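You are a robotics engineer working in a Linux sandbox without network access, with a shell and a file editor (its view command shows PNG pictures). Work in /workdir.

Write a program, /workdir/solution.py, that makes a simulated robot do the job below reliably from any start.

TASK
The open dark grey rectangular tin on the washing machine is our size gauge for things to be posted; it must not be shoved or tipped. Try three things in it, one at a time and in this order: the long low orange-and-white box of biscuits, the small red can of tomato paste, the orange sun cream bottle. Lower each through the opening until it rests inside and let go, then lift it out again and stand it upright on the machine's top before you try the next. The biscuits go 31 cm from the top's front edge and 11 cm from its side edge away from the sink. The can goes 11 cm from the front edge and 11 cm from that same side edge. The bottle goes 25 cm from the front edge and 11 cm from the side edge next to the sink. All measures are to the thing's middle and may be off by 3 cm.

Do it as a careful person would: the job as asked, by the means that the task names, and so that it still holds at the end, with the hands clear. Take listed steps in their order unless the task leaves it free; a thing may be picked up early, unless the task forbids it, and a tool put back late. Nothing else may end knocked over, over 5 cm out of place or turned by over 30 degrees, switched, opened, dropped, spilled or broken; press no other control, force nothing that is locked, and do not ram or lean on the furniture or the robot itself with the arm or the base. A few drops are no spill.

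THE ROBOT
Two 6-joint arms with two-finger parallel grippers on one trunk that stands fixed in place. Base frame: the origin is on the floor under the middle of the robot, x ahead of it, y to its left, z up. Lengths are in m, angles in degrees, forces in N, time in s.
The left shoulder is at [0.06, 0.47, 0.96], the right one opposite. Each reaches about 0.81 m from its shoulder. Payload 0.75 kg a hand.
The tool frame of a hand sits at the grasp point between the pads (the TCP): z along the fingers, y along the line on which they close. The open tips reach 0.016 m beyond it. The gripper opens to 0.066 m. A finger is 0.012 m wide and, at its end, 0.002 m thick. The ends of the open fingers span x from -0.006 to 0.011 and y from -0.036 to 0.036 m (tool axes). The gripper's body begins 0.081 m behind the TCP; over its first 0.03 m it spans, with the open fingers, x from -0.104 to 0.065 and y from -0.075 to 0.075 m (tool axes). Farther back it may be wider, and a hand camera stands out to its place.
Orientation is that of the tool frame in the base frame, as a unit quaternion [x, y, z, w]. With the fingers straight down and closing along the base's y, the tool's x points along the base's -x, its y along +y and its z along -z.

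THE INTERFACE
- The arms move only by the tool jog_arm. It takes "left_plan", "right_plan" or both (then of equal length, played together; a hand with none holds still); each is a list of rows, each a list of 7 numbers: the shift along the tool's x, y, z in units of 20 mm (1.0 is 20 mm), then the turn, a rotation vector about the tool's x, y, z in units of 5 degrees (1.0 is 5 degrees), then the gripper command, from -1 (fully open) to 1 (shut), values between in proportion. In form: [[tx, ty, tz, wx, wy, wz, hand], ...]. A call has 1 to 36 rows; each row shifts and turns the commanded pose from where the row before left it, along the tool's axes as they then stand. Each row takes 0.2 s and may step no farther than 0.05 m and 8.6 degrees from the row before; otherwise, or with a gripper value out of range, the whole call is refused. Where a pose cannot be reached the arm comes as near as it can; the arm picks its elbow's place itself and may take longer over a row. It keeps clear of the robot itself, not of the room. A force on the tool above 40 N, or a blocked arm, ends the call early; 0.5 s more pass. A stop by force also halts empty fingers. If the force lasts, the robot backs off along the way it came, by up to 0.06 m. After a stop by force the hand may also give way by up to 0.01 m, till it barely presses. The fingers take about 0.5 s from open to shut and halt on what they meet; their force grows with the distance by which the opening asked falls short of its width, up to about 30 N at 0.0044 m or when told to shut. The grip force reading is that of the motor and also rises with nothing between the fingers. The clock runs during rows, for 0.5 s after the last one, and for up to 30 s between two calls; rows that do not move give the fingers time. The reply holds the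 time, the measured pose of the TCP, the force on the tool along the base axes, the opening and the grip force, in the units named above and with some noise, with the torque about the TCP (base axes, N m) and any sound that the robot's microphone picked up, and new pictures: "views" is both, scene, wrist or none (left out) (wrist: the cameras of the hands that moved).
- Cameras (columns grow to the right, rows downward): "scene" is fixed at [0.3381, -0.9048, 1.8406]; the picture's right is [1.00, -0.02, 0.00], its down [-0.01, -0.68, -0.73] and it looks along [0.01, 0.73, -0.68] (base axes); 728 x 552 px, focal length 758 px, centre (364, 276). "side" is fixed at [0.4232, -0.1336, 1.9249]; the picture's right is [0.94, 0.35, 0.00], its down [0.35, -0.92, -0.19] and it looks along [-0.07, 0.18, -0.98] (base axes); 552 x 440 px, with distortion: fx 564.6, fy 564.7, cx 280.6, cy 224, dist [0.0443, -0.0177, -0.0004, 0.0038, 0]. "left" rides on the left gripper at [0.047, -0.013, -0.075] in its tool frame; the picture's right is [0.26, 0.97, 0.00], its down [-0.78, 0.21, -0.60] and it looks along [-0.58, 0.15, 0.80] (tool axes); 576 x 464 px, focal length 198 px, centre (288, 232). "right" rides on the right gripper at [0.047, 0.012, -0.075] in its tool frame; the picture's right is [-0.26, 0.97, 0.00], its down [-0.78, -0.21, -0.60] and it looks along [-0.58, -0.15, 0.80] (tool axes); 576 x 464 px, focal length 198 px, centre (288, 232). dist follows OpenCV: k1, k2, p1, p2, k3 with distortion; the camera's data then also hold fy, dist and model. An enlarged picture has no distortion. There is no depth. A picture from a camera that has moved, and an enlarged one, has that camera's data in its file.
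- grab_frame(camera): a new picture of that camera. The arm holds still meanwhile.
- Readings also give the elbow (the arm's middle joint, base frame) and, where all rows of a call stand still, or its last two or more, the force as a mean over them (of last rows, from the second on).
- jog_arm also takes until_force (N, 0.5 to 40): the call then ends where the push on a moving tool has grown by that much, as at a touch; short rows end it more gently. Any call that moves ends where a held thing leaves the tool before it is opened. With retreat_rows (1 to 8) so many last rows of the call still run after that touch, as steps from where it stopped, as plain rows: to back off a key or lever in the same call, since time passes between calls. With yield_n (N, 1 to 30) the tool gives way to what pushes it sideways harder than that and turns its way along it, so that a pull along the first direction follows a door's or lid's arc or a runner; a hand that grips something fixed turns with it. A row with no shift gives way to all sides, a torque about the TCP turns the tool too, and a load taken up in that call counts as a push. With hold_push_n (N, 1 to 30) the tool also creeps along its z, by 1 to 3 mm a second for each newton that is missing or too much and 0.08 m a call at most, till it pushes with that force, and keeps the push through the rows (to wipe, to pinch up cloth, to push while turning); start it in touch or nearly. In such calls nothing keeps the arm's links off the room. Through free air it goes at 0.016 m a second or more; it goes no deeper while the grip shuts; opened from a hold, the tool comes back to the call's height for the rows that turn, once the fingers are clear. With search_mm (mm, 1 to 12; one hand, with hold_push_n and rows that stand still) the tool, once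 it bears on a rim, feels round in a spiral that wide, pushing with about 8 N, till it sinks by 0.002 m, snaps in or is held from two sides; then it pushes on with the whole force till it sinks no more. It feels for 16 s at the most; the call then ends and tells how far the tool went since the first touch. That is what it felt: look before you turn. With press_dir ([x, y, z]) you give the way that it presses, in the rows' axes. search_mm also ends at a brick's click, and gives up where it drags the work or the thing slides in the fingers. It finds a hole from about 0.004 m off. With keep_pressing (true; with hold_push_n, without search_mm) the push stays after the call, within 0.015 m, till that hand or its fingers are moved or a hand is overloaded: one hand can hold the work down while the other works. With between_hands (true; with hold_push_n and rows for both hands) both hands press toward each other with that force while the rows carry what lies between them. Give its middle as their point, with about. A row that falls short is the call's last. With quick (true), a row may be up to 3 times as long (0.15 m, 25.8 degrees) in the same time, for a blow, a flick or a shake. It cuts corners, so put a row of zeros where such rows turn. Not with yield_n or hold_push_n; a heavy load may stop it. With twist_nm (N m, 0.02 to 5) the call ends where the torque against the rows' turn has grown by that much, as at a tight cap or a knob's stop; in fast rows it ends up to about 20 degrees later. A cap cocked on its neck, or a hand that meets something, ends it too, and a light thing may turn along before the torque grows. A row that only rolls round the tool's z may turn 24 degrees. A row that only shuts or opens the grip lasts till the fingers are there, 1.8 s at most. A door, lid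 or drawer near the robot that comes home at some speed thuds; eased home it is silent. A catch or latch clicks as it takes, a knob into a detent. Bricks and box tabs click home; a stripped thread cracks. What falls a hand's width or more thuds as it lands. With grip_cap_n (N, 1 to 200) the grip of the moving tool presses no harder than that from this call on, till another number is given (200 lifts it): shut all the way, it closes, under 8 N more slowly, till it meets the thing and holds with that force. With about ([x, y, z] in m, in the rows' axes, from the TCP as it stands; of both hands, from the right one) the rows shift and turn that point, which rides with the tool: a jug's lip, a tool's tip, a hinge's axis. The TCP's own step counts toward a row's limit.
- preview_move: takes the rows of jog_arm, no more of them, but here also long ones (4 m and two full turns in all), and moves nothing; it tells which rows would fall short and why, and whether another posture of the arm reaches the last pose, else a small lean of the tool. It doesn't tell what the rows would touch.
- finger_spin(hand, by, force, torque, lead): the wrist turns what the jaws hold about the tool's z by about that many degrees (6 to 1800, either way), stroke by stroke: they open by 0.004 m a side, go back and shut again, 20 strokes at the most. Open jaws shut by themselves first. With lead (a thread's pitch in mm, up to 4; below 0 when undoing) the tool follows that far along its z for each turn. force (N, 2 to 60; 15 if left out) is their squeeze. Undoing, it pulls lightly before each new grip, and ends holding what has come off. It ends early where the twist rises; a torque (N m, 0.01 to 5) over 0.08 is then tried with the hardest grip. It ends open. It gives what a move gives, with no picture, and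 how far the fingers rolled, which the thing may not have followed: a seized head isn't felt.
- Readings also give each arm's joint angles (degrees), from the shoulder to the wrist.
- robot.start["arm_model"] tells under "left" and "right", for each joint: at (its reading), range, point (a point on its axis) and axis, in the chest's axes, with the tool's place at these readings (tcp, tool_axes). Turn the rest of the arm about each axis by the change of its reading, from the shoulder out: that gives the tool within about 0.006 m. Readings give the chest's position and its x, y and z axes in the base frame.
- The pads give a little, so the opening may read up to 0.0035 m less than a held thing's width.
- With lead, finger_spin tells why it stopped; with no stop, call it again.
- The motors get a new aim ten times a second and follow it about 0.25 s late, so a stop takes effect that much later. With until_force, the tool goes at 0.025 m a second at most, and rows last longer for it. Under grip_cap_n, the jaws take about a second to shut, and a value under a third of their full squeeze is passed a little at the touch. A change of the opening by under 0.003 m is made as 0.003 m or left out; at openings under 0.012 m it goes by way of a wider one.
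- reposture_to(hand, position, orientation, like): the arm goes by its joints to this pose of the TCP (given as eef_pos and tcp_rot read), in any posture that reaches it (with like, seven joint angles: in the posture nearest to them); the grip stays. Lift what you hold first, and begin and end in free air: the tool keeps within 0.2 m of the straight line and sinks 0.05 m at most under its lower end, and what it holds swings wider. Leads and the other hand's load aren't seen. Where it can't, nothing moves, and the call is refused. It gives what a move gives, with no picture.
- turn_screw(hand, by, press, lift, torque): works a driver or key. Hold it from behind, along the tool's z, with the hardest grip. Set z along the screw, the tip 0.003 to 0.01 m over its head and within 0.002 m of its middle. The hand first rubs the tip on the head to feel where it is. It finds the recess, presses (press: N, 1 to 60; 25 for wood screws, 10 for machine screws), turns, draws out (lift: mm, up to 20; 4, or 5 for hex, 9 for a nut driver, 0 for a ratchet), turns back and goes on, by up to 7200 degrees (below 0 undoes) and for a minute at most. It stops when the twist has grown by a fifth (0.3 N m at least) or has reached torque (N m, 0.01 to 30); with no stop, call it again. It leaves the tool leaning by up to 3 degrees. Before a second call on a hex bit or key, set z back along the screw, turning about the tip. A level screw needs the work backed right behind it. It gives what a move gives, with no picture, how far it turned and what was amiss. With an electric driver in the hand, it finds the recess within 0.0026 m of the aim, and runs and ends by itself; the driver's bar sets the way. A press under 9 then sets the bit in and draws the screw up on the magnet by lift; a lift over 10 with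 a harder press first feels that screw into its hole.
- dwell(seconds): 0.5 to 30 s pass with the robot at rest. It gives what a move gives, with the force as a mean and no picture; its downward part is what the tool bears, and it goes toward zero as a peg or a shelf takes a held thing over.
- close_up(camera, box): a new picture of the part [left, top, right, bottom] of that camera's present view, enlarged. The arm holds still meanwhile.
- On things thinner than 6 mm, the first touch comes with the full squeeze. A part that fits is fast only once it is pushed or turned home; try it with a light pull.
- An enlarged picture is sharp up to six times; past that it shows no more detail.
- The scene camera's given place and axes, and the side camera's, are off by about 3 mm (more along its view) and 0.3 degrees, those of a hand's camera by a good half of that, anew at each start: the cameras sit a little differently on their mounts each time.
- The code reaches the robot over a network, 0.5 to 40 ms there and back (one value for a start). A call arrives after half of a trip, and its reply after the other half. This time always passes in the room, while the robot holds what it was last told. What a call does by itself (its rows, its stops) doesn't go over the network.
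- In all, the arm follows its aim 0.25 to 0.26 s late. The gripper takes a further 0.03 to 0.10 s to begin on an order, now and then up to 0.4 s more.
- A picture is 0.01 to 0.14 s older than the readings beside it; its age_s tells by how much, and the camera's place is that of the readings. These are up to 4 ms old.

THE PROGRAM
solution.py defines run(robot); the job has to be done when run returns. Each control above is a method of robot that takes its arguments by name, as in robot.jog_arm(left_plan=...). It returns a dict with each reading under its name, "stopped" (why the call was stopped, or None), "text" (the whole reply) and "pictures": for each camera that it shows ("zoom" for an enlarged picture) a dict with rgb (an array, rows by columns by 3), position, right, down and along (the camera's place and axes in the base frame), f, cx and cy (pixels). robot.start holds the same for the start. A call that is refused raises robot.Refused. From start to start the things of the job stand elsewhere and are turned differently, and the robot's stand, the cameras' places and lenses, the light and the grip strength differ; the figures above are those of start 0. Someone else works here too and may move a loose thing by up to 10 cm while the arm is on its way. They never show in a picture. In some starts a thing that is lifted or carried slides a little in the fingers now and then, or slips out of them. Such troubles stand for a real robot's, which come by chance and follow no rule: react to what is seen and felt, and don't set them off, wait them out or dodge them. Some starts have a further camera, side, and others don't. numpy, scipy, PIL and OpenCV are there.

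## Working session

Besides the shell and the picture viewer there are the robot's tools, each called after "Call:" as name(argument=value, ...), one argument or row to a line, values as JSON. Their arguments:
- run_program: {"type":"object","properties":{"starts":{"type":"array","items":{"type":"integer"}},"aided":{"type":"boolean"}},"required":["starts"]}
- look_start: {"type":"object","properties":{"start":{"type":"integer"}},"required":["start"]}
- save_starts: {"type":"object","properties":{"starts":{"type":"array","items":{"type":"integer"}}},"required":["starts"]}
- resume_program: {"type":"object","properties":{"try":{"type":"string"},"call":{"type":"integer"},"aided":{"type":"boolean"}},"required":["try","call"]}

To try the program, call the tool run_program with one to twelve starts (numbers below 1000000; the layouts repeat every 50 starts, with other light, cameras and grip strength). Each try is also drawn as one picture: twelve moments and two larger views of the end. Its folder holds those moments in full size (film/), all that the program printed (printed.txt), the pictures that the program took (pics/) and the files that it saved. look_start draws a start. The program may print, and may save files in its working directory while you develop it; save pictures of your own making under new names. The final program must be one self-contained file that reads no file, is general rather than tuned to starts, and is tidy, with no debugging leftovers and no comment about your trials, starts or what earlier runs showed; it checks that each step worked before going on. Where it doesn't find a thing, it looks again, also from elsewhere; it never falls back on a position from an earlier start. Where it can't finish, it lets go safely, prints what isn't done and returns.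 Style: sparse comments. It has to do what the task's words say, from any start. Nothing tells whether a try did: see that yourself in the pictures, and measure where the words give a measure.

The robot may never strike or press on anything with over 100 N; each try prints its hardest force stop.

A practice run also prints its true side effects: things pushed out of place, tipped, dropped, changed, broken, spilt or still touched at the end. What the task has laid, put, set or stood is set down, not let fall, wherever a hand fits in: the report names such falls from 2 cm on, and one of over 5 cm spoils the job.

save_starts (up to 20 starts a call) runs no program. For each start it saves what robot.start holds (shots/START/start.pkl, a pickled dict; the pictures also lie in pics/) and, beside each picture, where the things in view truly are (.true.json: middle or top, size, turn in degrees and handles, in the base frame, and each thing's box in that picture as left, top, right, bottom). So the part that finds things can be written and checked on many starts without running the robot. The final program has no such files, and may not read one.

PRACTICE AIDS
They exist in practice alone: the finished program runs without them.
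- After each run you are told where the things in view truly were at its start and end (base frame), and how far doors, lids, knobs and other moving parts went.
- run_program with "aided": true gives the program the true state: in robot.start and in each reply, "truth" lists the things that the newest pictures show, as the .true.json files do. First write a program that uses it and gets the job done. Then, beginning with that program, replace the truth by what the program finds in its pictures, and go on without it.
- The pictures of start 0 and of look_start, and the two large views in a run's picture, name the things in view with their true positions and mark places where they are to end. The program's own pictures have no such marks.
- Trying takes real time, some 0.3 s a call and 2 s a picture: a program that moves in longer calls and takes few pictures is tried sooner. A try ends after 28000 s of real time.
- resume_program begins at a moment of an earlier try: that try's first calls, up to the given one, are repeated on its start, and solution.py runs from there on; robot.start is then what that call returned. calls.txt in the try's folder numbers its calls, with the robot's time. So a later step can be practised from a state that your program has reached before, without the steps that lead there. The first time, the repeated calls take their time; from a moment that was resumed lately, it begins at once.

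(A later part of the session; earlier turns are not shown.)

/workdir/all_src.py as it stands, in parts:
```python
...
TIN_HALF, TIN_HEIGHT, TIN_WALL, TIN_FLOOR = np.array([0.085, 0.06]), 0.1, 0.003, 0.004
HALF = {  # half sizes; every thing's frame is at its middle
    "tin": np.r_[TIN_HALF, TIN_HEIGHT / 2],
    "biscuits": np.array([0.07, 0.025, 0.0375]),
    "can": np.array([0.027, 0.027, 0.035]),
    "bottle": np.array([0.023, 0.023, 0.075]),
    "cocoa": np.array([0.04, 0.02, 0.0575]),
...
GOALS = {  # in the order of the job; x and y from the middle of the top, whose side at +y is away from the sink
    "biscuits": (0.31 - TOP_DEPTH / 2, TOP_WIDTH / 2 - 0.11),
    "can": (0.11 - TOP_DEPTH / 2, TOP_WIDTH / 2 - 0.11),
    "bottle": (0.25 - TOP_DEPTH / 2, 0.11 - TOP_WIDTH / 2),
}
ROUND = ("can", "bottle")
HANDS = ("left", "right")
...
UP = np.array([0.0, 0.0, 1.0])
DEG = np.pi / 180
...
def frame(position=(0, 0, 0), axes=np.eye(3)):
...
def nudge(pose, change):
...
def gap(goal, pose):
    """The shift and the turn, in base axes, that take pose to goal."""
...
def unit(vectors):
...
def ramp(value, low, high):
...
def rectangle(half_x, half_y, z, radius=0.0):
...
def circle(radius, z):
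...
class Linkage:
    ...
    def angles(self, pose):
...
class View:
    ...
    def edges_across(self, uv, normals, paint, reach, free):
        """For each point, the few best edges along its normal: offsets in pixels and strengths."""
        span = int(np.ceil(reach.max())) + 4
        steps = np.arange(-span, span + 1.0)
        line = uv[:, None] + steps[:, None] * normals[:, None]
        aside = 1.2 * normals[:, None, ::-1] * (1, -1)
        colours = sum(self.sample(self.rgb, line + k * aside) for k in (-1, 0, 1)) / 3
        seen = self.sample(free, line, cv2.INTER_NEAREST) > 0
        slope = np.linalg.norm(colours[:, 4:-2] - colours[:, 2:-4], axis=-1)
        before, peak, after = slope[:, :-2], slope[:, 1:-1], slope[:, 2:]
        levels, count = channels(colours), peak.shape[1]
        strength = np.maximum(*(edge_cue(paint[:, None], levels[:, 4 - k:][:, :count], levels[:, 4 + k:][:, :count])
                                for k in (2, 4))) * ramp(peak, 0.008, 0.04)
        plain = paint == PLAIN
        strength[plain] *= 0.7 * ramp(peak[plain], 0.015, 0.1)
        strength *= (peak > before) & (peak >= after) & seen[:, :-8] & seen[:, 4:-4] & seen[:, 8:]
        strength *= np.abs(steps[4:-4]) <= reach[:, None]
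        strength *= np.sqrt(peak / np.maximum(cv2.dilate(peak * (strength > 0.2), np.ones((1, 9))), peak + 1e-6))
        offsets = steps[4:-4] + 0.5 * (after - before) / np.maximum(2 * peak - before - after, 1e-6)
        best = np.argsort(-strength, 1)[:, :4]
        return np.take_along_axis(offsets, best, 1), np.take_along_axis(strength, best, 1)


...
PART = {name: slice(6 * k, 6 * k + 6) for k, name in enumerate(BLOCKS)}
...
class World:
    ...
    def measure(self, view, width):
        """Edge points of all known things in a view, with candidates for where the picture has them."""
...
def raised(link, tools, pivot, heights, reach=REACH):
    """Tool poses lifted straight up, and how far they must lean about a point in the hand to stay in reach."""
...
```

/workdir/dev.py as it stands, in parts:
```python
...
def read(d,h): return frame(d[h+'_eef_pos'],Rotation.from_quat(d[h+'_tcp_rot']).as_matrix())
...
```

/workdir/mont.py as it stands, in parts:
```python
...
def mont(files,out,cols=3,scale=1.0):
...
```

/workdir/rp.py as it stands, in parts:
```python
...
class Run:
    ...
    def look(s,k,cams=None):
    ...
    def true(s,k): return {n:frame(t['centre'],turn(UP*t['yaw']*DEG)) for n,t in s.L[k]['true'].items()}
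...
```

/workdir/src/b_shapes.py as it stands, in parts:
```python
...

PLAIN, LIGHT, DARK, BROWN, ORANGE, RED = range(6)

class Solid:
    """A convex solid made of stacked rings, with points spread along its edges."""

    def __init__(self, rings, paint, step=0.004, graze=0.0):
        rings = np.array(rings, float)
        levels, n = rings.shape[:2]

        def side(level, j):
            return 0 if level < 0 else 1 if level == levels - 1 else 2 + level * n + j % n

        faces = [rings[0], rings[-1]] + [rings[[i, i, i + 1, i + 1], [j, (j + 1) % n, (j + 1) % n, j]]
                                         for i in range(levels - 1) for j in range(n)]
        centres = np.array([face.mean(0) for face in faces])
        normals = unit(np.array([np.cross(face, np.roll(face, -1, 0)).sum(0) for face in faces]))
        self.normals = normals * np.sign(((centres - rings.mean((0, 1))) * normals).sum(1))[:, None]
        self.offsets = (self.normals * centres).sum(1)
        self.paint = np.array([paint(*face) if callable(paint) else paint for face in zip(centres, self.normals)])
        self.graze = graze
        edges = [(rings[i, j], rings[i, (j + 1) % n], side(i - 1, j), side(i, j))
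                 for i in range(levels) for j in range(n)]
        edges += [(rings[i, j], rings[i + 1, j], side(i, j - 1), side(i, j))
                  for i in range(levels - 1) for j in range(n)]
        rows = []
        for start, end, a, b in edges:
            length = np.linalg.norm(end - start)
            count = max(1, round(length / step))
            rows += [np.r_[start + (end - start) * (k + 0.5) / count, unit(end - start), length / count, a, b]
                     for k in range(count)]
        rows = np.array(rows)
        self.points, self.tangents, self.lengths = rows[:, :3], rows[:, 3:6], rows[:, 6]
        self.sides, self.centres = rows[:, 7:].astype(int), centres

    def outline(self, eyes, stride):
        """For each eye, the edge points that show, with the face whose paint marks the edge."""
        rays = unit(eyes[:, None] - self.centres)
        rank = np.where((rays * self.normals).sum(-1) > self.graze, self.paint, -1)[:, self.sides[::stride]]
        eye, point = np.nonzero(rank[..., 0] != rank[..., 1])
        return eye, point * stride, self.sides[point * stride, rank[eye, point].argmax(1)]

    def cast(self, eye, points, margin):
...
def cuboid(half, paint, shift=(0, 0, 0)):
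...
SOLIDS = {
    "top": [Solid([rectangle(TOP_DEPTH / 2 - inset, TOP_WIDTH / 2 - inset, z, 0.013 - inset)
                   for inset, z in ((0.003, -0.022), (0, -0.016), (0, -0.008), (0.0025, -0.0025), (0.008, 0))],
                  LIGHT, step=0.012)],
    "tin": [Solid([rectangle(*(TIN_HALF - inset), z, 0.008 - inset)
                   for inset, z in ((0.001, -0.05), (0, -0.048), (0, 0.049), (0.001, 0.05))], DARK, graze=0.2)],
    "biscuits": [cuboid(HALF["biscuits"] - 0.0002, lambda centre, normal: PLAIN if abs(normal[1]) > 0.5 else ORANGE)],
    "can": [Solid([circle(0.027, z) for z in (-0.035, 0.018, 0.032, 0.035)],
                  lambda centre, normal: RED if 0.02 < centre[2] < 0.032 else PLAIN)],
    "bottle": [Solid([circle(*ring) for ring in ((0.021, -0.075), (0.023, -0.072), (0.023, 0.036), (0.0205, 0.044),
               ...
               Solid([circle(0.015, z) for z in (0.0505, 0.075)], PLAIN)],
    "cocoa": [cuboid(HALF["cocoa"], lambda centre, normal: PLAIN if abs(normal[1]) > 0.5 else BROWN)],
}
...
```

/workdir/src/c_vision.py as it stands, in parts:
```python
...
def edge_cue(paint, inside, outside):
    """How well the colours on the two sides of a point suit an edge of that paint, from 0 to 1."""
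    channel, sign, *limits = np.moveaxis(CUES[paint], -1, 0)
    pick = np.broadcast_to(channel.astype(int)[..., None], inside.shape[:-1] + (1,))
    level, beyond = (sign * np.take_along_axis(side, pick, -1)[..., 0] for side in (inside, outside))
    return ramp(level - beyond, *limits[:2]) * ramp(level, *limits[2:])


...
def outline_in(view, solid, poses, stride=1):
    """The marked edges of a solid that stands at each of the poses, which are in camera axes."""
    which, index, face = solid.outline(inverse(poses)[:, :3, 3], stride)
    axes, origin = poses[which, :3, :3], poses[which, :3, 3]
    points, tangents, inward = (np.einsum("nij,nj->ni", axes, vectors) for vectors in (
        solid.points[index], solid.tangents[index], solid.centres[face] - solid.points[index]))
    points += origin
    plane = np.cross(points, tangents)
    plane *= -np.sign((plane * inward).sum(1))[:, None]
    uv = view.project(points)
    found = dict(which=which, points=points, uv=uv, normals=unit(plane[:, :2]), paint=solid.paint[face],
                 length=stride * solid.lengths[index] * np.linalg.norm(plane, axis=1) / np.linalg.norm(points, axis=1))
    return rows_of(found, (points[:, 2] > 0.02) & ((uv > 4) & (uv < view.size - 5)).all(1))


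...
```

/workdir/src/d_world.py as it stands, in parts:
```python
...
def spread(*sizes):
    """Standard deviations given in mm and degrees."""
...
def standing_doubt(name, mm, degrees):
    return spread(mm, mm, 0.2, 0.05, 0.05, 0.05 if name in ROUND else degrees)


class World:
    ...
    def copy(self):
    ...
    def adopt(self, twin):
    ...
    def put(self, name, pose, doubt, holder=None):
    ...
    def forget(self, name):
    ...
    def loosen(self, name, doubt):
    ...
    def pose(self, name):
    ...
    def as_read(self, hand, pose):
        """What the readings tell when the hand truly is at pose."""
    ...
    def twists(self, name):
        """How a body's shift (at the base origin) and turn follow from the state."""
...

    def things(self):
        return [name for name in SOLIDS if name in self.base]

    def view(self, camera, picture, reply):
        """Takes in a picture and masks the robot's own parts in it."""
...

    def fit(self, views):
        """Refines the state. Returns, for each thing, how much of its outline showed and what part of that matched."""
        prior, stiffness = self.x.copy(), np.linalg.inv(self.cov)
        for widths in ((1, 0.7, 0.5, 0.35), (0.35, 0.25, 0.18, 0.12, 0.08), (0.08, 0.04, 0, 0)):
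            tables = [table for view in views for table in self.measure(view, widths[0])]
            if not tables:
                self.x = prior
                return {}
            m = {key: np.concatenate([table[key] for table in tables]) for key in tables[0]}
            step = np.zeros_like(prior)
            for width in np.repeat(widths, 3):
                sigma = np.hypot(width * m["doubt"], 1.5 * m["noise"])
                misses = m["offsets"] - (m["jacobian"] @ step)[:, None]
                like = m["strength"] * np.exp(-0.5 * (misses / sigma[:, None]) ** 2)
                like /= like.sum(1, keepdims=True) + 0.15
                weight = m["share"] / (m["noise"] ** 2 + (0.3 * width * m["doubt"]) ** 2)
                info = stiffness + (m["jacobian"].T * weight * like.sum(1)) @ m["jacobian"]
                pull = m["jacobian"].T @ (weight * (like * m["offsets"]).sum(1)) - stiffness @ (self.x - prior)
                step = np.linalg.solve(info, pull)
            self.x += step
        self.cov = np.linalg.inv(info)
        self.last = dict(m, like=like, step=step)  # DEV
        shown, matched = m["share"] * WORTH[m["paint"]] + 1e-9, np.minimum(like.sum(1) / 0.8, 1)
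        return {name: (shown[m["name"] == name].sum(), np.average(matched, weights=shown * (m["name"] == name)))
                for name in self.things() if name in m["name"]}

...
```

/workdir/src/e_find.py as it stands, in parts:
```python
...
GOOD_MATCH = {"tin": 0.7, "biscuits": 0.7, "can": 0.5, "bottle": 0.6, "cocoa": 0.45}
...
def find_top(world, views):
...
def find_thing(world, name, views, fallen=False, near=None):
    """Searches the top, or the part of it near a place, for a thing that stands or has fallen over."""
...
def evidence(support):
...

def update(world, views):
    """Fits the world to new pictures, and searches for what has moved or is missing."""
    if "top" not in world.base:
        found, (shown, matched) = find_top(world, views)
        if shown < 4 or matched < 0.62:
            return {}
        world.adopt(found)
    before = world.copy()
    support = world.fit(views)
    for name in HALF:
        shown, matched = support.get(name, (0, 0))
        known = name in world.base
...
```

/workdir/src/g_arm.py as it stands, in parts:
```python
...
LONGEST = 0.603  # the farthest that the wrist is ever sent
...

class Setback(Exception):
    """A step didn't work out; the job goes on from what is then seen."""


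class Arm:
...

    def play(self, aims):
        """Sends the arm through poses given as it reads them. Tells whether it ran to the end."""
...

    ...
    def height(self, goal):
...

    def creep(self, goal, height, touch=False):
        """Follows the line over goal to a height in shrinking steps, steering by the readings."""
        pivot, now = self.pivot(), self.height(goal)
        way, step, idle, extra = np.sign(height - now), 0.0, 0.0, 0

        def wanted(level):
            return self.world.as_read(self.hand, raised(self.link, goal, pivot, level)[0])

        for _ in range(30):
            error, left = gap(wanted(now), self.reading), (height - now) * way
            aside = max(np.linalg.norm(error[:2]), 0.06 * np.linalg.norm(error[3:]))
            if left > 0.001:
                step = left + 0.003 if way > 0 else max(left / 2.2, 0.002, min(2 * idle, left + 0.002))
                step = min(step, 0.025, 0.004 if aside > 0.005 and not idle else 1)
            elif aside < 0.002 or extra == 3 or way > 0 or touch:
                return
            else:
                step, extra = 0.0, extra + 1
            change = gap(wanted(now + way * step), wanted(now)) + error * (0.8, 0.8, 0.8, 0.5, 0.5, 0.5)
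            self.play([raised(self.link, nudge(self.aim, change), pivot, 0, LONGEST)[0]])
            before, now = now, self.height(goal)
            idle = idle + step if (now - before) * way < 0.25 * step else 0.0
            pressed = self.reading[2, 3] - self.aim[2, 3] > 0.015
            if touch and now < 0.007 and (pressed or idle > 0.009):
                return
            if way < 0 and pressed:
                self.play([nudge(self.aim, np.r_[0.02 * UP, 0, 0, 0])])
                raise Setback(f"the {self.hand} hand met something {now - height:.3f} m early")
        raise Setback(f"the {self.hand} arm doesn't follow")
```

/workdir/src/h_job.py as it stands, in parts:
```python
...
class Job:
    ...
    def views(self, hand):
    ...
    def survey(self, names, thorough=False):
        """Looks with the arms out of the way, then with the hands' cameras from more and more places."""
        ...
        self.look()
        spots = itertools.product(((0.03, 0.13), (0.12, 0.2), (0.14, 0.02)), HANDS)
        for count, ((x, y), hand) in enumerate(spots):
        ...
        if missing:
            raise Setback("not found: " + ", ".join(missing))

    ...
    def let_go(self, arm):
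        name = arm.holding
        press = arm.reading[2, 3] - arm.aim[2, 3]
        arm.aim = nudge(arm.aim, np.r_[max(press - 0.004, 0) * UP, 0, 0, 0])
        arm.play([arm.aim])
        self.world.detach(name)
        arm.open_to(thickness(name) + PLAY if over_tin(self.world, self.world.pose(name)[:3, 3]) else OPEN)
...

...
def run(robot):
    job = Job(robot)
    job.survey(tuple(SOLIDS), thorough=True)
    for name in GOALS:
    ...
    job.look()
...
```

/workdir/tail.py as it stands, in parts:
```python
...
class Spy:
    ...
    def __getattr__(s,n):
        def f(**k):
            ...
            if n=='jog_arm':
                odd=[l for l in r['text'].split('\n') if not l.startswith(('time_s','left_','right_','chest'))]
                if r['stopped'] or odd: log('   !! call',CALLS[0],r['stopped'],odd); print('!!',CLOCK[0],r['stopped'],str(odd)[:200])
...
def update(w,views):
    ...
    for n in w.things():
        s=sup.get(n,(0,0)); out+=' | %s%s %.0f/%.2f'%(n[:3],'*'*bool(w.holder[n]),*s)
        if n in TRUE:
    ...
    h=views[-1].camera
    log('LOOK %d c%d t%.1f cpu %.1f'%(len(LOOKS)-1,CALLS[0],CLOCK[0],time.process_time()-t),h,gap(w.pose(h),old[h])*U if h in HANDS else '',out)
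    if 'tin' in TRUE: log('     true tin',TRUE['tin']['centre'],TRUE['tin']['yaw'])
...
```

```bash
cd /workdir; python3 - <<'E'
def sub(f,a,b):
    s=open(f).read(); assert a in s,(f,a); open(f,'w').write(s.replace(a,b,1))
f='src/b_shapes.py'
sub(f,'''        """For each eye, the edge points that show, with the face whose paint marks the edge."""
        rays = unit(eyes[:, None] - self.centres)
        rank = np.where((rays * self.normals).sum(-1) > self.graze, self.paint, -1)[:, self.sides[::stride]]
        eye, point = np.nonzero(rank[..., 0] != rank[..., 1])
        return eye, point * stride, self.sides[point * stride, rank[eye, point].argmax(1)]
''','''        """For each eye, the edge points that show, with the face that marks the edge and its paint."""
        facing = (unit(eyes[:, None] - self.centres) * self.normals).sum(-1)
        paint = np.where(facing > self.graze, np.where(facing > self.fade, self.paint, PLAIN), -1)
        rank = paint[:, self.sides[::stride]]
        eye, point = np.nonzero(rank[..., 0] != rank[..., 1])
        rank = rank[eye, point]
        return eye, point * stride, self.sides[point * stride, rank.argmax(1)], rank.max(1)
''')
sub(f,"step=0.004, graze=0.0):","step=0.004, graze=0.0, fade=0.0):")
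sub(f,"        self.graze = graze\n","        self.graze, self.fade = graze, fade  # cosines under which a face, or its paint, doesn't show\n")
sub(f,'''    "can": [Solid([circle(0.027, z) for z in (-0.035, 0.018, 0.032, 0.035)],
                  lambda centre, normal: RED if 0.02 < centre[2] < 0.032 else PLAIN)],''','''    "can": [Solid([circle(*ring) for ring in ((0.0264, -0.035), (0.0266, 0.0165), (0.0267, 0.03), (0.0274, 0.035))],
                  lambda centre, normal: RED if 0.02 < centre[2] < 0.03 else PLAIN, fade=0.33)],''')
sub(f,'''    "cocoa": [cuboid(HALF["cocoa"], lambda centre, normal: PLAIN if abs(normal[1]) > 0.5 else BROWN)],''',
'''    "cocoa": [Solid([rectangle(*HALF["cocoa"] * (1, 1, k)) for k in (-1, 0, 1)],
                    lambda centre, normal: PLAIN if abs(normal[1]) > 0.5 and centre[2] < 0 else BROWN)],''')
f='src/c_vision.py'
sub(f,"which, index, face = solid","which, index, face, paint = solid")
sub(f,"paint=solid.paint[face]","paint=paint")
f='src/d_world.py'
sub(f,'''    return spread(mm, mm, 0.2, 0.05, 0.05, 0.05 if name in ROUND else degrees)''','''    return spread(mm, mm, 0.03, 0.02, 0.02, 0.02 if name in ROUND else degrees)''')
sub(f,'''    def fit(self, views):
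        """Refines the state. Returns, for each thing, how much of its outline showed and what part of that matched."""
        prior, stiffness = self.x.copy(), np.linalg.inv(self.cov)
        for widths in ((1, 0.7, 0.5, 0.35), (0.35, 0.25, 0.18, 0.12, 0.08), (0.08, 0.04, 0, 0)):''','''    def fit(self, views, guess=None):
        """Refines the state. Tells, for each thing and camera, how much outline showed and what part of it matched."""
        prior, stiffness = self.x.copy(), np.linalg.inv(self.cov)
        stages = (1, 0.7, 0.5, 0.35), (0.35, 0.25, 0.18, 0.12, 0.08), (0.08, 0.04, 0, 0)
        if guess is not None:
            self.x, stages = guess.copy(), stages[1:]
        for widths in stages:''')
sub(f,'''        return {name: (shown[m["name"] == name].sum(), np.average(matched, weights=shown * (m["name"] == name)))
                for name in self.things() if name in m["name"]}''','''        groups = {name: m["name"] == name for name in self.things()}
        groups.update({view.eye: (m["camera"] == view.camera) & (m["name"] != view.camera) for view in views})
        return {name: (shown @ rows, np.average(matched, weights=shown * rows))
                for name, rows in groups.items() if rows.any()}

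    def refit(self, view):
        """The state that suits a hand's picture best, out of fits begun from many places."""
        random, results = np.random.default_rng(0), []
        for draw in range(14):
            trial = self.copy()
            guess = self.x + np.linalg.cholesky(self.cov) @ random.normal(size=len(self.x)) if draw else None
            shown, matched = trial.fit([view], guess).get(view.eye, (0, 0))
            surprise = (trial.x - self.x) @ np.linalg.solve(self.cov, trial.x - self.x)
            results.append((shown * (matched - 0.5) - 0.05 * surprise, trial.x))
        return max(results, key=lambda result: result[0])[1]''')
f='src/e_find.py'
sub(f,'''    before = world.copy()
    support = world.fit(views)
''','''    before, wrist, guess = world.copy(), views[-1], None
    support = world.fit(views)
    if wrist.camera in HANDS and (before.unsure(wrist.camera) or support.get(wrist.eye, (0, 1))[1] < 0.6):
        before.loosen(wrist.camera, spread(2, 2, 2, 0.7, 0.7, 0.7))
        guess = before.refit(wrist)
        world.adopt(before.copy())
        support = world.fit(views, guess)
''')
s=open(f).read()
i=s.index('def update(')
s=s[:i]+'''def relock(world, views):
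    """Fits the world to the views, taking more pains where a hand's camera may be far from where it is thought."""
    before, wrist = world.copy(), views[-1]
    support = world.fit(views)
    if wrist.camera in HANDS and (before.unsure(wrist.camera) or support.get(wrist.eye, (0, 1))[1] < 0.6):
        before.loosen(wrist.camera, spread(2, 2, 2, 0.7, 0.7, 0.7))
        guess = before.refit(wrist)
        world.adopt(before)
        support = world.fit(views, guess)
    return support


def update(world, views):
    """Fits the world to new pictures, and searches for what has moved or is missing."""
    if "top" not in world.base:
        found, (shown, matched) = find_top(world, views)
        if shown < 4 or matched < 0.62:
            return {}
        world.adopt(found)
    before = world.copy()
    support = relock(world, views)
    for name in HALF:
        shown, matched = support.get(name, (0, 0))
        known, held = name in world.base, world.holder.get(name)
        if known and (shown < 2.5 or matched > GOOD_MATCH[name]):
            continue
        trial, found = before.copy(), world.copy()
        if held:
            trial.loosen(name, spread(10, 2, 10, 5, 15, 5))
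            better = trial.copy().fit(views).get(name, (0, 0))
        else:
            trial.forget(name)
            found.forget(name)
            found, better = find_thing(found, name, views, near=world.pose(name)[:3, 3] if known else None)
        if better[0] > 2.5 and better[1] > 0.5 and evidence(better) > 1.2 * evidence((shown, matched)) + 0.3:
            if not held:
                trial.put(name, found.pose(name), standing_doubt(name, 5, 3))
        elif held or not known or matched > 0.3:
            continue
        before = trial
        world.adopt(before.copy())
        support = relock(world, views)
    return support


'''
open(f,'w').write(s)
f='src/d_world.py'
sub(f,'''    def things(self):''','''    def unsure(self, hand):
        turns = self.twists(hand)[3:]
        return np.trace(turns @ self.cov @ turns.T) > (2 * DEG) ** 2

    def things(self):''')
f='src/g_arm.py'
s=open(f).read()
i=s.index('    def creep(')
s=s[:i]+'''    def creep(self, goal, height, touch=False):
        """Follows the line over goal to a height in shrinking steps, steering by the readings."""
        pivot, now = self.pivot(), self.height(goal)
        way, idle, extra, free = np.sign(height - now), 0.0, 0, self.aim

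        def wanted(level):
            return self.world.as_read(self.hand, raised(self.link, goal, pivot, level)[0])

        for count in range(30):
            error, left, aim = gap(wanted(now), self.reading), (height - now) * way, self.aim
            aside = max(np.linalg.norm(error[:2]), 0.06 * np.linalg.norm(error[3:]))
            if left > 0.001:
                step = left + 0.003 if way > 0 else max(left / 2.2, 0.002, min(2 * idle, left + 0.002))
                step = min(step, 0.025, 0.004 if aside > 0.005 and not idle else 1)
            elif aside < 0.002 or extra == 3 or way > 0 or touch:
                return
            else:
                step, extra = 0.0, extra + 1
            if way > 0 and count == 0 and self.press() > -0.008:
                aim, step = self.link.pose(self.link.angles(aim) + SLACK), min(step, 0.01)
            change = gap(wanted(now + way * step), wanted(now)) + error * (0.8, 0.8, 0.8, 0.5, 0.5, 0.5)
            self.play([raised(self.link, nudge(aim, change), pivot, 0, LONGEST)[0]])
            before, now = now, self.height(goal)
            if (now - before) * way < 0.35 * step:
                idle += step
            else:
                idle, free = 0.0, self.aim
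            if touch and now < 0.007 and (self.press() > 0.014 or idle > 0.005 + 2 * max(now, 0)):
                self.play([free])
                return
            if way < 0 and self.press() > 0.016:
                self.play([frame(0.02 * UP) @ self.aim])
                raise Setback(f"the {self.hand} hand met something {now - height:.3f} m early")
        raise Setback(f"the {self.hand} arm doesn't follow")


'''
s=s.replace('''    def play(self, aims):''','''    def press(self):
        """How far the hand stays above its aim."""
        return self.reading[2, 3] - self.aim[2, 3]

    def play(self, aims):''')
s=s.replace('''

class Setback''','''SLACK = np.array([0, 1.8, -0.8, 0, 0, 0]) * DEG  # what friction swallows when the arm begins to rise


class Setback''')
open(f,'w').write(s)
f='src/h_job.py'
sub(f,'''        press = arm.reading[2, 3] - arm.aim[2, 3]
        arm.aim = nudge(arm.aim, np.r_[max(press - 0.004, 0) * UP, 0, 0, 0])
        arm.play([arm.aim])
''','')
sub(f,"((0.03, 0.13), (0.12, 0.2), (0.14, 0.02))","((0.08, 0.14), (0.16, 0.22), (0.12, 0.02))")
sub(f,'''            raise Setback("not found: "''','''            raise RuntimeError("not found: "''')
sub(f,'''    job.survey(tuple(SOLIDS), thorough=True)''','''    job.survey(("top", "tin", *GOALS), thorough=True)''')
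sub('tail.py',"'right_','chest'))]","'right_','chest')) and 'joints allow' not in l]")
sub('tail.py',"gap(w.pose(h),old[h])*U if h in HANDS else '',out)","(str(gap(w.pose(h),old[h])*U)+' %.0f/%.2f'%sup.get(h+' eye',(0,0))) if h in HANDS else '',out)")
E
cat > t5.py <<'E'
from rp import *
R=Run(sys.argv[1])
for k in eval(sys.argv[2]):
    w,V=R.look(k,sys.argv[3].split(',') if len(sys.argv)>3 else None);h=V[-1].camera;t=time.time();o=w.pose(h) if h in HANDS else None
    sup=update(w,V);T=R.true(k)
    print(k,'%.1fs'%(time.time()-t),np.round(gap(w.pose(h),o)*np.repeat([1e3,1/DEG],3),1) if h in HANDS else '',' | '.join('%s %.0f/%.2f'%(n[:6],*s)+(' e%.0f'%(np.linalg.norm(gap(w.pose(n),T[n])[:3])*1e3) if n in T else '') for n,s in sup.items()))
E
export OMP_NUM_THREADS=1 OPENBLAS_NUM_THREADS=1; python3 t5.py 007 "[0,1,2,22,23,25,28,31,32,33,34]"; python3 t5.py 007 "[0,1,2,32,33,34]" scene,w
```

```text
0 9.6s  top 15/0.99 | tin 22/0.92 e4 | biscui 15/0.96 e4 | can 9/0.88 e4 | bottle 10/0.84 e5 | cocoa 14/0.91 e4 | scene 47/0.94 | side 37/0.91
1 2.8s [ 1.2  0.6 -0.8  2.8 -2.3  2. ] top 22/0.99 | tin 36/0.85 e4 | biscui 27/0.97 e3 | can 10/0.86 e4 | bottle 13/0.84 e4 | cocoa 19/0.90 e3 | scene 62/0.95 | side 40/0.91 | left e 24/0.81
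2 1.0s [-11.   17.3 -13.6  -4.7  -7.7  -1. ] top 22/0.93 | tin 31/0.94 e4 | biscui 20/0.97 e3 | can 14/0.84 e3 | bottle 15/0.77 e4 | cocoa 22/0.87 e3 | scene 60/0.94 | side 36/0.92 | right  27/0.78
22 0.1s [  3.3 -12.3   6.2   1.    0.7   0.8] top 18/0.99 | tin 15/0.86 e3 | biscui 10/0.86 e3 | can 10/0.89 e5 | bottle 10/0.64 e4 | cocoa 13/0.90 e3 | scene 34/0.86 | side 35/0.89 | right  8/0.82
23 0.1s [ 2.7 -1.8  3.8  0.1  0.4  0.1] top 17/0.99 | tin 18/0.91 e4 | biscui 19/0.97 e3 | can 9/0.88 e4 | bottle 8/0.69 e4 | cocoa 17/0.92 e2 | scene 48/0.93 | side 34/0.90 | right  5/0.85
25 0.1s [ 0.4  0.   0.2  0.   0.1 -0.1] top 17/1.00 | tin 18/0.93 e3 | biscui 20/0.97 e3 | can 9/0.90 e4 | bottle 7/0.68 e4 | cocoa 17/0.92 e3 | scene 46/0.94 | side 34/0.91 | right  8/0.87
28 0.1s [ 0.7 -0.2  0.5  0.3  0.3 -0.2] top 18/0.98 | tin 21/0.96 e4 | biscui 22/0.94 e3 | can 8/0.89 e3 | bottle 11/0.87 e4 | cocoa 21/0.93 e2 | scene 52/0.95 | side 33/0.93 | right  16/0.92
31 0.1s [ 0.8 -0.  -0.5  0.3 -0.  -0. ] top 17/0.98 | tin 25/0.95 e4 | biscui 24/0.96 e3 | can 3/0.95 e4 | bottle 11/0.87 e4 | cocoa 22/0.93 e3 | scene 51/0.96 | side 33/0.92 | right  19/0.97
32 0.1s [ 2.   0.5 -1.5 -0.1 -0.3 -0.2] top 18/0.96 | tin 26/0.93 e4 | biscui 22/0.96 e3 | can 4/0.84 e3 | bottle 18/0.82 e4 | cocoa 21/0.94 e3 | scene 53/0.95 | side 32/0.89 | left e 24/0.90
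33 0.8s  top 19/0.99 | tin 27/0.96 e4 | biscui 22/0.96 e3 | can 3/0.94 e3 | bottle 11/0.84 e4 | cocoa 17/0.93 e3 | scene 57/0.96 | side 42/0.93
34 1.3s [-2.1 -4.1 -0.6 -0.1 -0.4  0.2] top 22/0.99 | tin 37/0.89 e4 | biscui 28/0.96 e3 | can 8/0.86 e3 | bottle 14/0.82 e4 | cocoa 20/0.93 e3 | scene 57/0.96 | side 40/0.93 | left e 32/0.82
0 5.2s  top 7/1.00 | tin 12/1.00 e20 | biscui 7/0.96 e22 | can 7/0.90 e17 | bottle 6/0.75 e18 | cocoa 8/0.98 e20 | scene 47/0.94
1 2.6s [ 1.5  1.2 -0.8  2.8 -2.3  1.9] top 14/0.99 | tin 25/0.86 e4 | biscui 19/0.97 e3 | can 8/0.85 e4 | bottle 9/0.77 e4 | cocoa 12/0.96 e3 | scene 62/0.95 | left e 24/0.81
2 1.0s [-11.2  18.1 -13.4  -4.8  -7.7  -1.1] top 14/0.89 | tin 24/0.95 e4 | biscui 12/0.97 e3 | can 12/0.84 e3 | bottle 11/0.69 e4 | cocoa 15/0.90 e3 | scene 60/0.94 | right  27/0.78
32 0.1s [ 1.8  0.3 -1.4 -0.1 -0.3 -0.2] top 10/0.94 | tin 22/0.99 e4 | biscui 13/0.97 e3 | can 4/0.86 e3 | bottle 14/0.76 e4 | cocoa 14/0.99 e3 | scene 53/0.95 | left e 24/0.90
33 0.4s  top 10/0.99 | tin 16/1.00 e4 | biscui 13/0.97 e3 | bottle 7/0.75 e4 | cocoa 11/0.99 e3 | scene 56/0.96
34 1.0s [-2.2 -3.7 -0.7 -0.1 -0.5  0.1] top 15/0.99 | tin 25/0.88 e4 | biscui 19/0.97 e3 | can 7/0.75 e3 | bottle 10/0.75 e4 | cocoa 13/0.97 e3 | scene 57/0.96 | left e 33/0.80
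```

```bash
cd /workdir; export OMP_NUM_THREADS=1 OPENBLAS_NUM_THREADS=1; python3 - <<'E'
from rp import *
U=np.repeat([1e3,1/DEG],3);np.set_printoptions(precision=1)
R=Run('007');w,V=R.look(2);v=V[-1];o=w.pose('right')
print(np.sqrt(np.diag(w.twists('right')@w.cov@w.twists('right').T))*U)
rng=np.random.default_rng(0);ims=[];res=[]
for k in range(14):
    t=w.copy();g=w.x+np.linalg.cholesky(w.cov)@rng.normal(size=len(w.x)) if k else None
    s=t.fit([v],g);d=t.x-w.x
    print(k,gap(t.pose('right'),o)*U,'%.0f/%.2f'%s['right eye'],'%.1f'%(d@np.linalg.solve(w.cov,d)))
w2,_=R.look(35); t=w.copy(); g=w.x.copy()
for n in ('right','right joints','right eye'): g[PART[n]]=w2.x[PART[n]]
s=t.fit([v],g);d=t.x-w.x;print(gap(t.pose('right'),o)*U,s['right eye'],d@np.linalg.solve(w.cov,d))
ims.append(draw(t,v,1.5));t=w.copy();t.fit([v]);ims.append(draw(t,v,1.5));mont(ims,'v/a.png',2)
E
```

```text
[61.9 53.6 17.7  2.4  3.1  4.2]
0 [ -6.6  17.  -12.5  -4.9  -6.7  -0.9] 28/0.78 20.8
1 [ -6.7  17.5 -11.4  -5.4  -6.1  -0.3] 27/0.81 19.8
2 [  1.3  11.8 -23.2  -1.7  -2.4  -1.5] 27/0.42 13.7
3 [-0.6  5.3 -5.4 -3.2 -5.   0.1] 27/0.87 9.5
4 [ -6.1  17.4 -12.2  -5.   -6.5  -0.8] 28/0.79 20.8
5 [12.5  0.3  6.5  3.3  2.2 -2.7] 28/0.23 5.7
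6 [ 9.6  2.  11.7  2.4  1.2 -2.4] 28/0.27 5.5
7 [ -9.2  17.4 -13.5  -4.9  -7.3  -1. ] 27/0.78 19.7
8 [-0.2 10.5  0.4 -3.4 -4.4 -0.4] 28/0.76 13.9
9 [-10.   -8.8  -2.4  -6.4  -5.1  -3.6] 25/0.21 12.0
10 [-1.2 12.8 -2.7 -3.9 -4.8 -0.6] 28/0.78 15.4
11 [-0.4 11.  -0.9 -3.5 -4.5 -0.5] 28/0.76 13.8
12 [-0.3 10.6  0.2 -3.4 -4.4 -0.4] 28/0.76 14.0
13 [-2.3  0.8 -1.7 -0.9  2.2 -8.5] 26/0.19 6.4
[ -5.9  17.1 -12.2  -4.9  -6.5  -0.8] (np.float64(27.444564607158046), np.float64(0.7971849499464886)) 21.032394371893883
```

View /workdir/v/a.png

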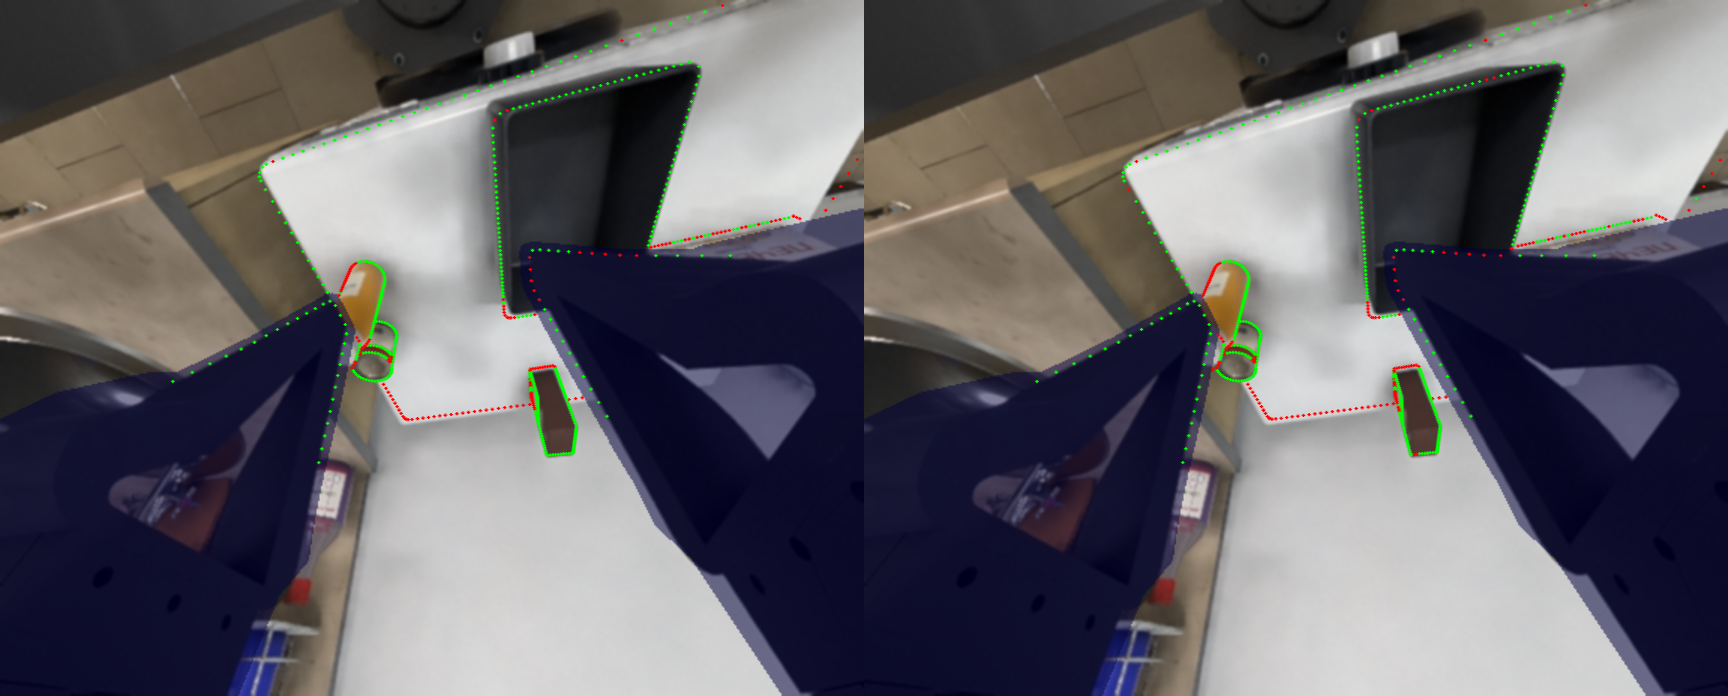

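```bash
cd /workdir; export OMP_NUM_THREADS=1 OPENBLAS_NUM_THREADS=1; cat > ed.py <<'E'
def sub(f,a,b):
    f='/workdir/'+f; s=open(f).read(); assert a in s,(f,a); open(f,'w').write(s.replace(a,b,1))
E
python3 - <<'E'
from ed import sub
f='src/b_shapes.py'
sub(f,"step=0.004, graze=0.0, fade=0.0):","step=0.004, fade=0.0, behind=HIDDEN):")
sub(f,"        self.graze, self.fade = graze, fade  # cosines under which a face, or its paint, doesn't show\n","        self.fade = fade  # the cosine of the view under which a face's paint doesn't show\n        self.behind = behind  # the paint that faces count as when turned away\n")
sub(f,"np.where(facing > self.graze, np.where(facing > self.fade, self.paint, PLAIN), -1)","np.where(facing > 0, np.where(facing > self.fade, self.paint, PLAIN), self.behind)")
sub(f,"PLAIN, LIGHT, DARK, BROWN, ORANGE, RED = range(6)","HIDDEN, PLAIN, LIGHT, DARK, BROWN, ORANGE, RED = range(-1, 6)")
sub(f,"DARK, graze=0.2)],",'''DARK, fade=0.25),
            Solid([rectangle(*(TIN_HALF - TIN_WALL), z, 0.005) for z in (0.0495, 0.05)],  # the rim's near inner edge
                  lambda centre, normal: DARK if abs(normal[2]) > 0.5 else PLAIN, step=0.008, behind=DARK)],''')
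E
cat > t6.py <<'E'
from rp import *
U=np.repeat([1e3,1/DEG],3);np.set_printoptions(precision=1)
R=Run(sys.argv[1]);ims=[]
for L in eval(sys.argv[2]):
  w,V=R.look(L);v=V[-1];h=v.camera;o=w.pose(h)
  rng=np.random.default_rng(0)
  for k in range(10):
    t=w.copy();g=w.x+np.linalg.cholesky(w.cov)@rng.normal(size=len(w.x)) if k else None
    s=t.fit([v],g);d=t.x-w.x
    print(k,gap(t.pose(h),o)*U,'%.0f/%.2f'%s[h+' eye'],'%.1f'%(d@np.linalg.solve(w.cov,d)))
  t=w.copy();print(t.fit(V)['tin']);ims+=[cv2.resize(draw(t,v,1),(620,500)) for v in V]
mont(ims,'v/a.png',3)
E
python3 t6.py 007 "[1,2]"
```

```text
0 [  2.  -28.9  -9.    7.8  -2.4   2.1] 35/0.75 54.7
1 [ 2.5  1.6 -0.3  2.7 -2.1  1.9] 35/0.78 6.2
2 [ 2.3 -4.3 -0.5 -1.1 -1.7  1.1] 42/0.53 6.5
3 [-15.2 -21.3 -12.2   6.5   1.3  -4.9] 39/0.14 30.7
4 [-3.2 -8.7 11.8  1.5 -2.2  4.1] 35/0.53 17.8
5 [ -0.4 -21.7   1.8   5.3  -2.2   3.4] 36/0.63 33.1
6 [ -2.2 -10.9  11.7   1.4  -1.7   4. ] 40/0.60 18.6
7 [ 2.9  1.6 -0.1  2.7 -2.   1.9] 36/0.79 6.5
8 [  0.6 -26.4  -1.3   6.3  -2.4   2.1] 36/0.59 37.0
9 [ -0.7 -17.1   7.9   4.4  -1.7   3.7] 37/0.65 28.4
(np.float64(67.71118845557861), np.float64(0.8441203337115728))
0 [-11.5  22.3 -17.5  -5.6  -8.1  -1.3] 44/0.77 29.6
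1 [-7.7 17.1 -7.3 -4.3 -6.5 -1. ] 43/0.70 20.7
2 [-15.4  17.7 -19.2  -2.8   0.9  -1.6] 42/0.28 16.3
3 [ 0.1  6.  -4.8 -3.3 -4.7  0.2] 44/0.86 9.0
4 [ 0.1  6.2 -4.8 -3.4 -4.7  0.2] 44/0.85 7.2
5 [-2.  -0.7  0.4  2.4  4.1 -1.2] 43/0.24 3.3
6 [13.7 -3.2  5.8  2.3  1.2 -1.6] 43/0.50 6.5
7 [-10.6  21.8 -17.3  -5.6  -7.9  -1.3] 44/0.77 29.1
8 [-0.5 13.3 -0.8 -3.7 -4.5 -0.7] 44/0.77 20.8
9 [-6.6 -8.9 -3.9 -3.6 -4.1 -3.5] 37/0.28 13.9
(np.float64(63.23880785531619), np.float64(0.8664634492564098))
```

View /workdir/v/a.png

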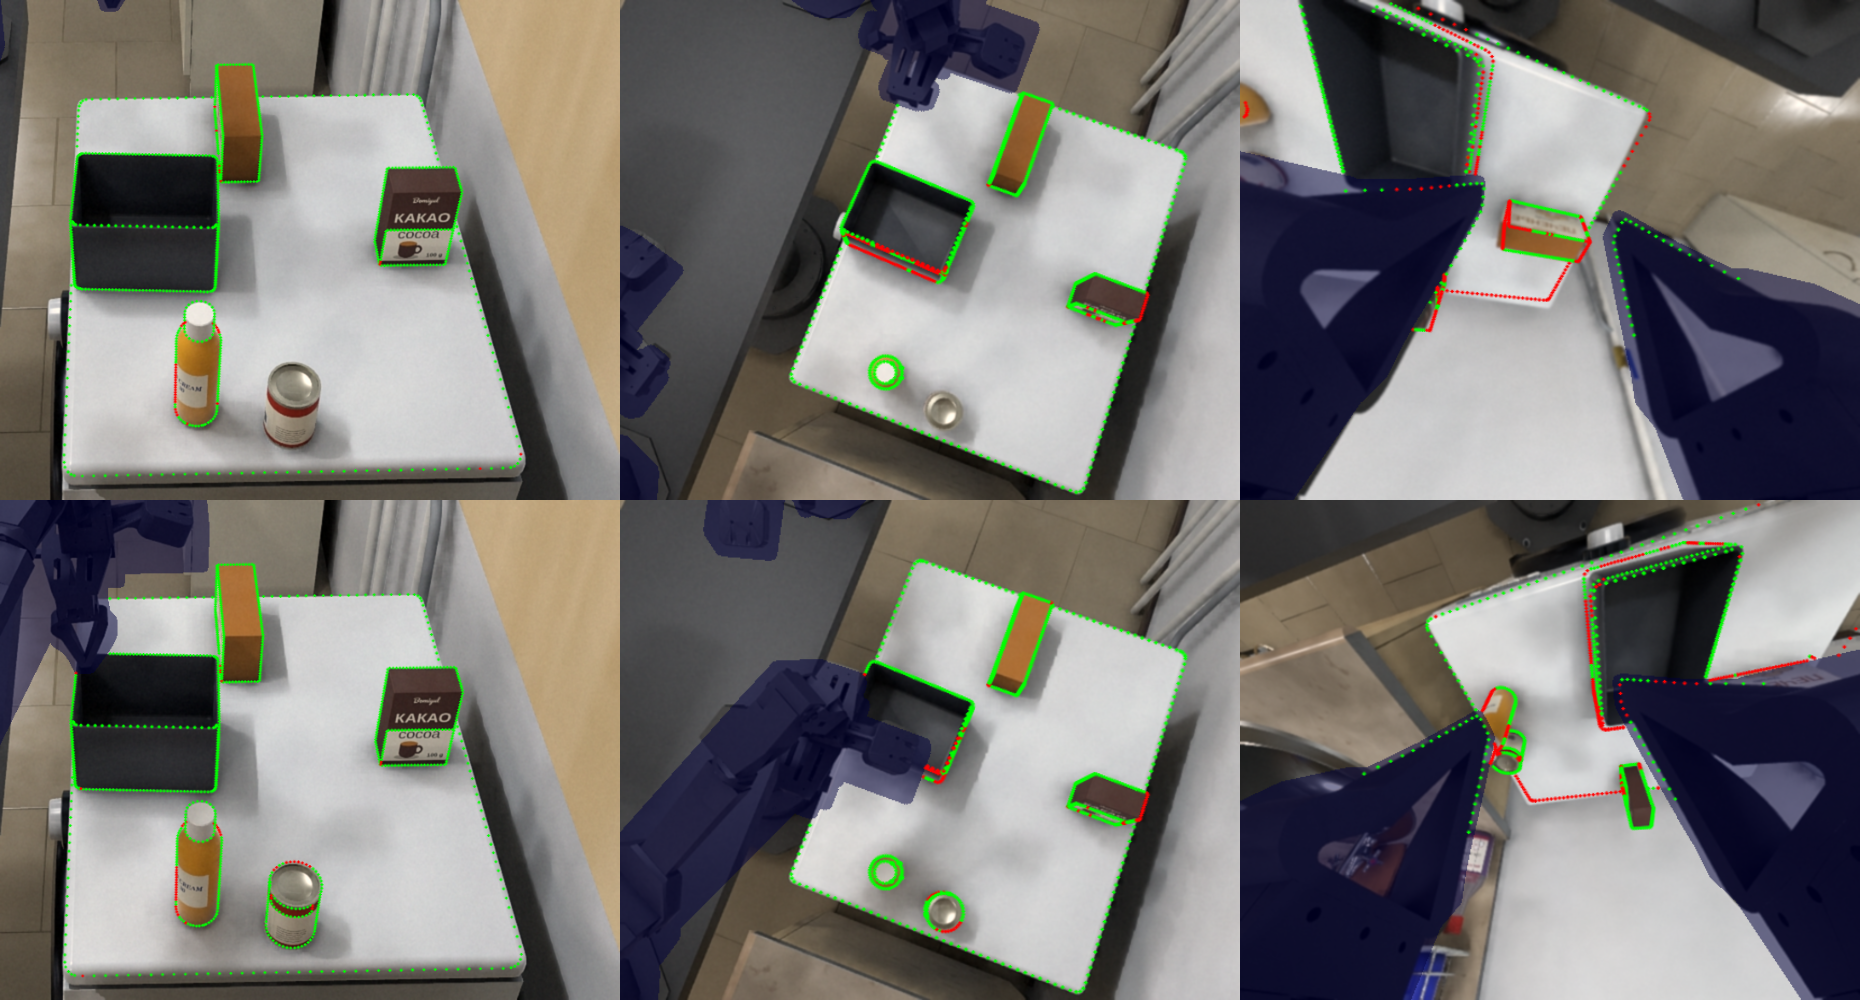

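```bash
cd /workdir; export OMP_NUM_THREADS=1 OPENBLAS_NUM_THREADS=1; python3 - <<'E'
from ed import sub
f='src/b_shapes.py'
sub(f,"step=0.004, fade=0.0, behind=HIDDEN):","step=0.004, aslant=None, behind=HIDDEN):")
sub(f,'''        self.paint = np.array([paint(*face) if callable(paint) else paint for face in zip(centres, self.normals)])
        self.fade = fade  # the cosine of the view under which a face's paint doesn't show
        self.behind = behind  # the paint that faces count as when turned away
''','''        self.paint, self.aslant, self.behind = (
            np.array([rule(*face) if callable(rule) else rule for face in zip(centres, self.normals)])
            for rule in (paint, paint if aslant is None else aslant, behind))
''')
sub(f,"np.where(facing > self.fade, self.paint, PLAIN)","np.where(facing > 0.32, self.paint, self.aslant)")
sub(f,"np.nonzero(rank[..., 0] != rank[..., 1])","np.nonzero((rank[..., 0] != rank[..., 1]) & (rank.min(-1) > UNCLEAR))")
sub(f,"HIDDEN, PLAIN, LIGHT, DARK, BROWN, ORANGE, RED = range(-1, 6)","UNCLEAR, HIDDEN, PLAIN, LIGHT, DARK, BROWN, ORANGE, RED = range(-2, 6)")
sub(f,'''"""A convex solid made of stacked rings, with points spread along its edges."""''','''"""A convex solid made of stacked rings. Its faces have a paint when seen squarely, aslant and from behind."""''')
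sub(f,"DARK, fade=0.25),","DARK,\n                  aslant=lambda centre, normal: UNCLEAR if np.abs(normal[:2]).max() > 0.99 else DARK),")
sub(f,"else PLAIN, fade=0.33)]","else PLAIN, aslant=PLAIN)]")
sub(f,"step=0.008, behind=DARK)]","step=0.008, behind=DARK)]")
sub('src/c_vision.py','''    return ramp(level - beyond, *limits[:2]) * ramp(level, *limits[2:])''','''    return ramp(level - beyond, *limits[:2]) * ramp(level, *limits[2:])''')
E
python3 t6.py 007 "[1,2]"
```

```text
0 [ -6.6 -32.3  -8.9   8.5  -4.3   3.5] 27/0.79 62.0
1 [ 2.2  1.5 -0.6  2.7 -2.2  1.9] 28/0.84 6.2
2 [ 2.4 -5.8 -0.6 -0.5 -2.1  1.2] 33/0.55 5.8
3 [-12.  -18.9 -18.    4.2  -0.2  -7.9] 31/0.09 20.5
4 [ -1.5 -14.2  10.7   3.3  -1.7   4. ] 33/0.64 25.4
5 [ -1.1 -19.5 -22.4   2.7  -1.    5. ] 29/0.44 23.6
6 [  1.7 -17.4   8.6   3.1  -1.3   3.9] 31/0.64 26.2
7 [ 2.2  1.6 -0.5  2.7 -2.2  1.9] 28/0.85 6.1
8 [ -1.3 -17.5   7.8   4.3  -1.8   3.8] 30/0.67 29.0
9 [ -0.7 -16.2   9.5   3.9  -1.5   3.9] 30/0.67 28.2
(np.float64(55.54503531723549), np.float64(0.8775057797464778))
0 [ -9.   23.4 -16.7  -5.9  -7.5  -1.4] 34/0.78 33.1
1 [-3.  17.4 -3.2 -4.4 -5.1 -0.9] 35/0.78 22.5
2 [ -6.8  16.9 -27.5  -2.1  -4.1  -2.1] 33/0.40 21.8
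3 [-0.3  6.  -5.3 -3.3 -4.9  0.1] 34/0.87 10.0
4 [ -6.5  23.9 -15.1  -6.4  -6.6  -0.9] 34/0.79 32.4
5 [ 7.7 -6.1  4.3  3.9  1.4 -1.9] 33/0.31 9.0
6 [ 2.8 -4.9  3.2  3.6  0.5 -1.9] 33/0.32 9.3
7 [-0.3  6.2 -5.2 -3.3 -4.9  0.1] 34/0.87 10.1
8 [-0.4 14.5 -0.1 -3.9 -4.4 -0.8] 35/0.78 20.9
9 [ -9.7  -7.2 -10.2  -6.3  -5.4  -4. ] 29/0.25 12.3
(np.float64(50.94501853548128), np.float64(0.9051631520251292))
```

```bash
cd /workdir; export OMP_NUM_THREADS=1 OPENBLAS_NUM_THREADS=1; python3 - <<'E'
from rp import *
U=np.repeat([1e3,1/DEG],3);np.set_printoptions(precision=2)
R=Run('007');w,V=R.look(1);v=V[-1];h=v.camera;o=w.pose(h)
T=w.measure(v,1)
im=np.clip(v.rgb[...,::-1]*210,0,255).astype(np.uint8);im=cv2.resize(im,None,fx=3,fy=3)
for m in T:
    print(m['name'][0],len(m['uv']),'share %.1f'%m['share'].sum(),'doubt %.1f'%m['doubt'].mean(),'noise %.2f'%m['noise'].mean())
    for i in range(0,len(m['uv']),2):
        cv2.circle(im,tuple((m['uv'][i]*3+1).astype(int)),2,(255,0,0),-1)
        for o_,s in zip(m['offsets'][i],m['strength'][i]):
            if s>.1: cv2.circle(im,tuple(((m['uv'][i]+m['normals'][i]*o_)*3+1).astype(int)),2,(0,int(255*s),int(255*(1-s))),-1)
cv2.imwrite('v/a.png',im[:1000,:1400])
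E
```

```text
top 94 share 4.6 doubt 14.1 noise 0.89
tin 41 share 3.9 doubt 22.8 noise 0.78
tin 57 share 9.7 doubt 19.0 noise 0.75
biscuits 167 share 10.2 doubt 10.8 noise 0.57
bottle 45 share 3.1 doubt 25.9 noise 0.65
cocoa 103 share 3.9 doubt 14.5 noise 0.55
left 29 share 2.5 doubt 3.5 noise 1.24
left 29 share 2.4 doubt 4.2 noise 1.45
```

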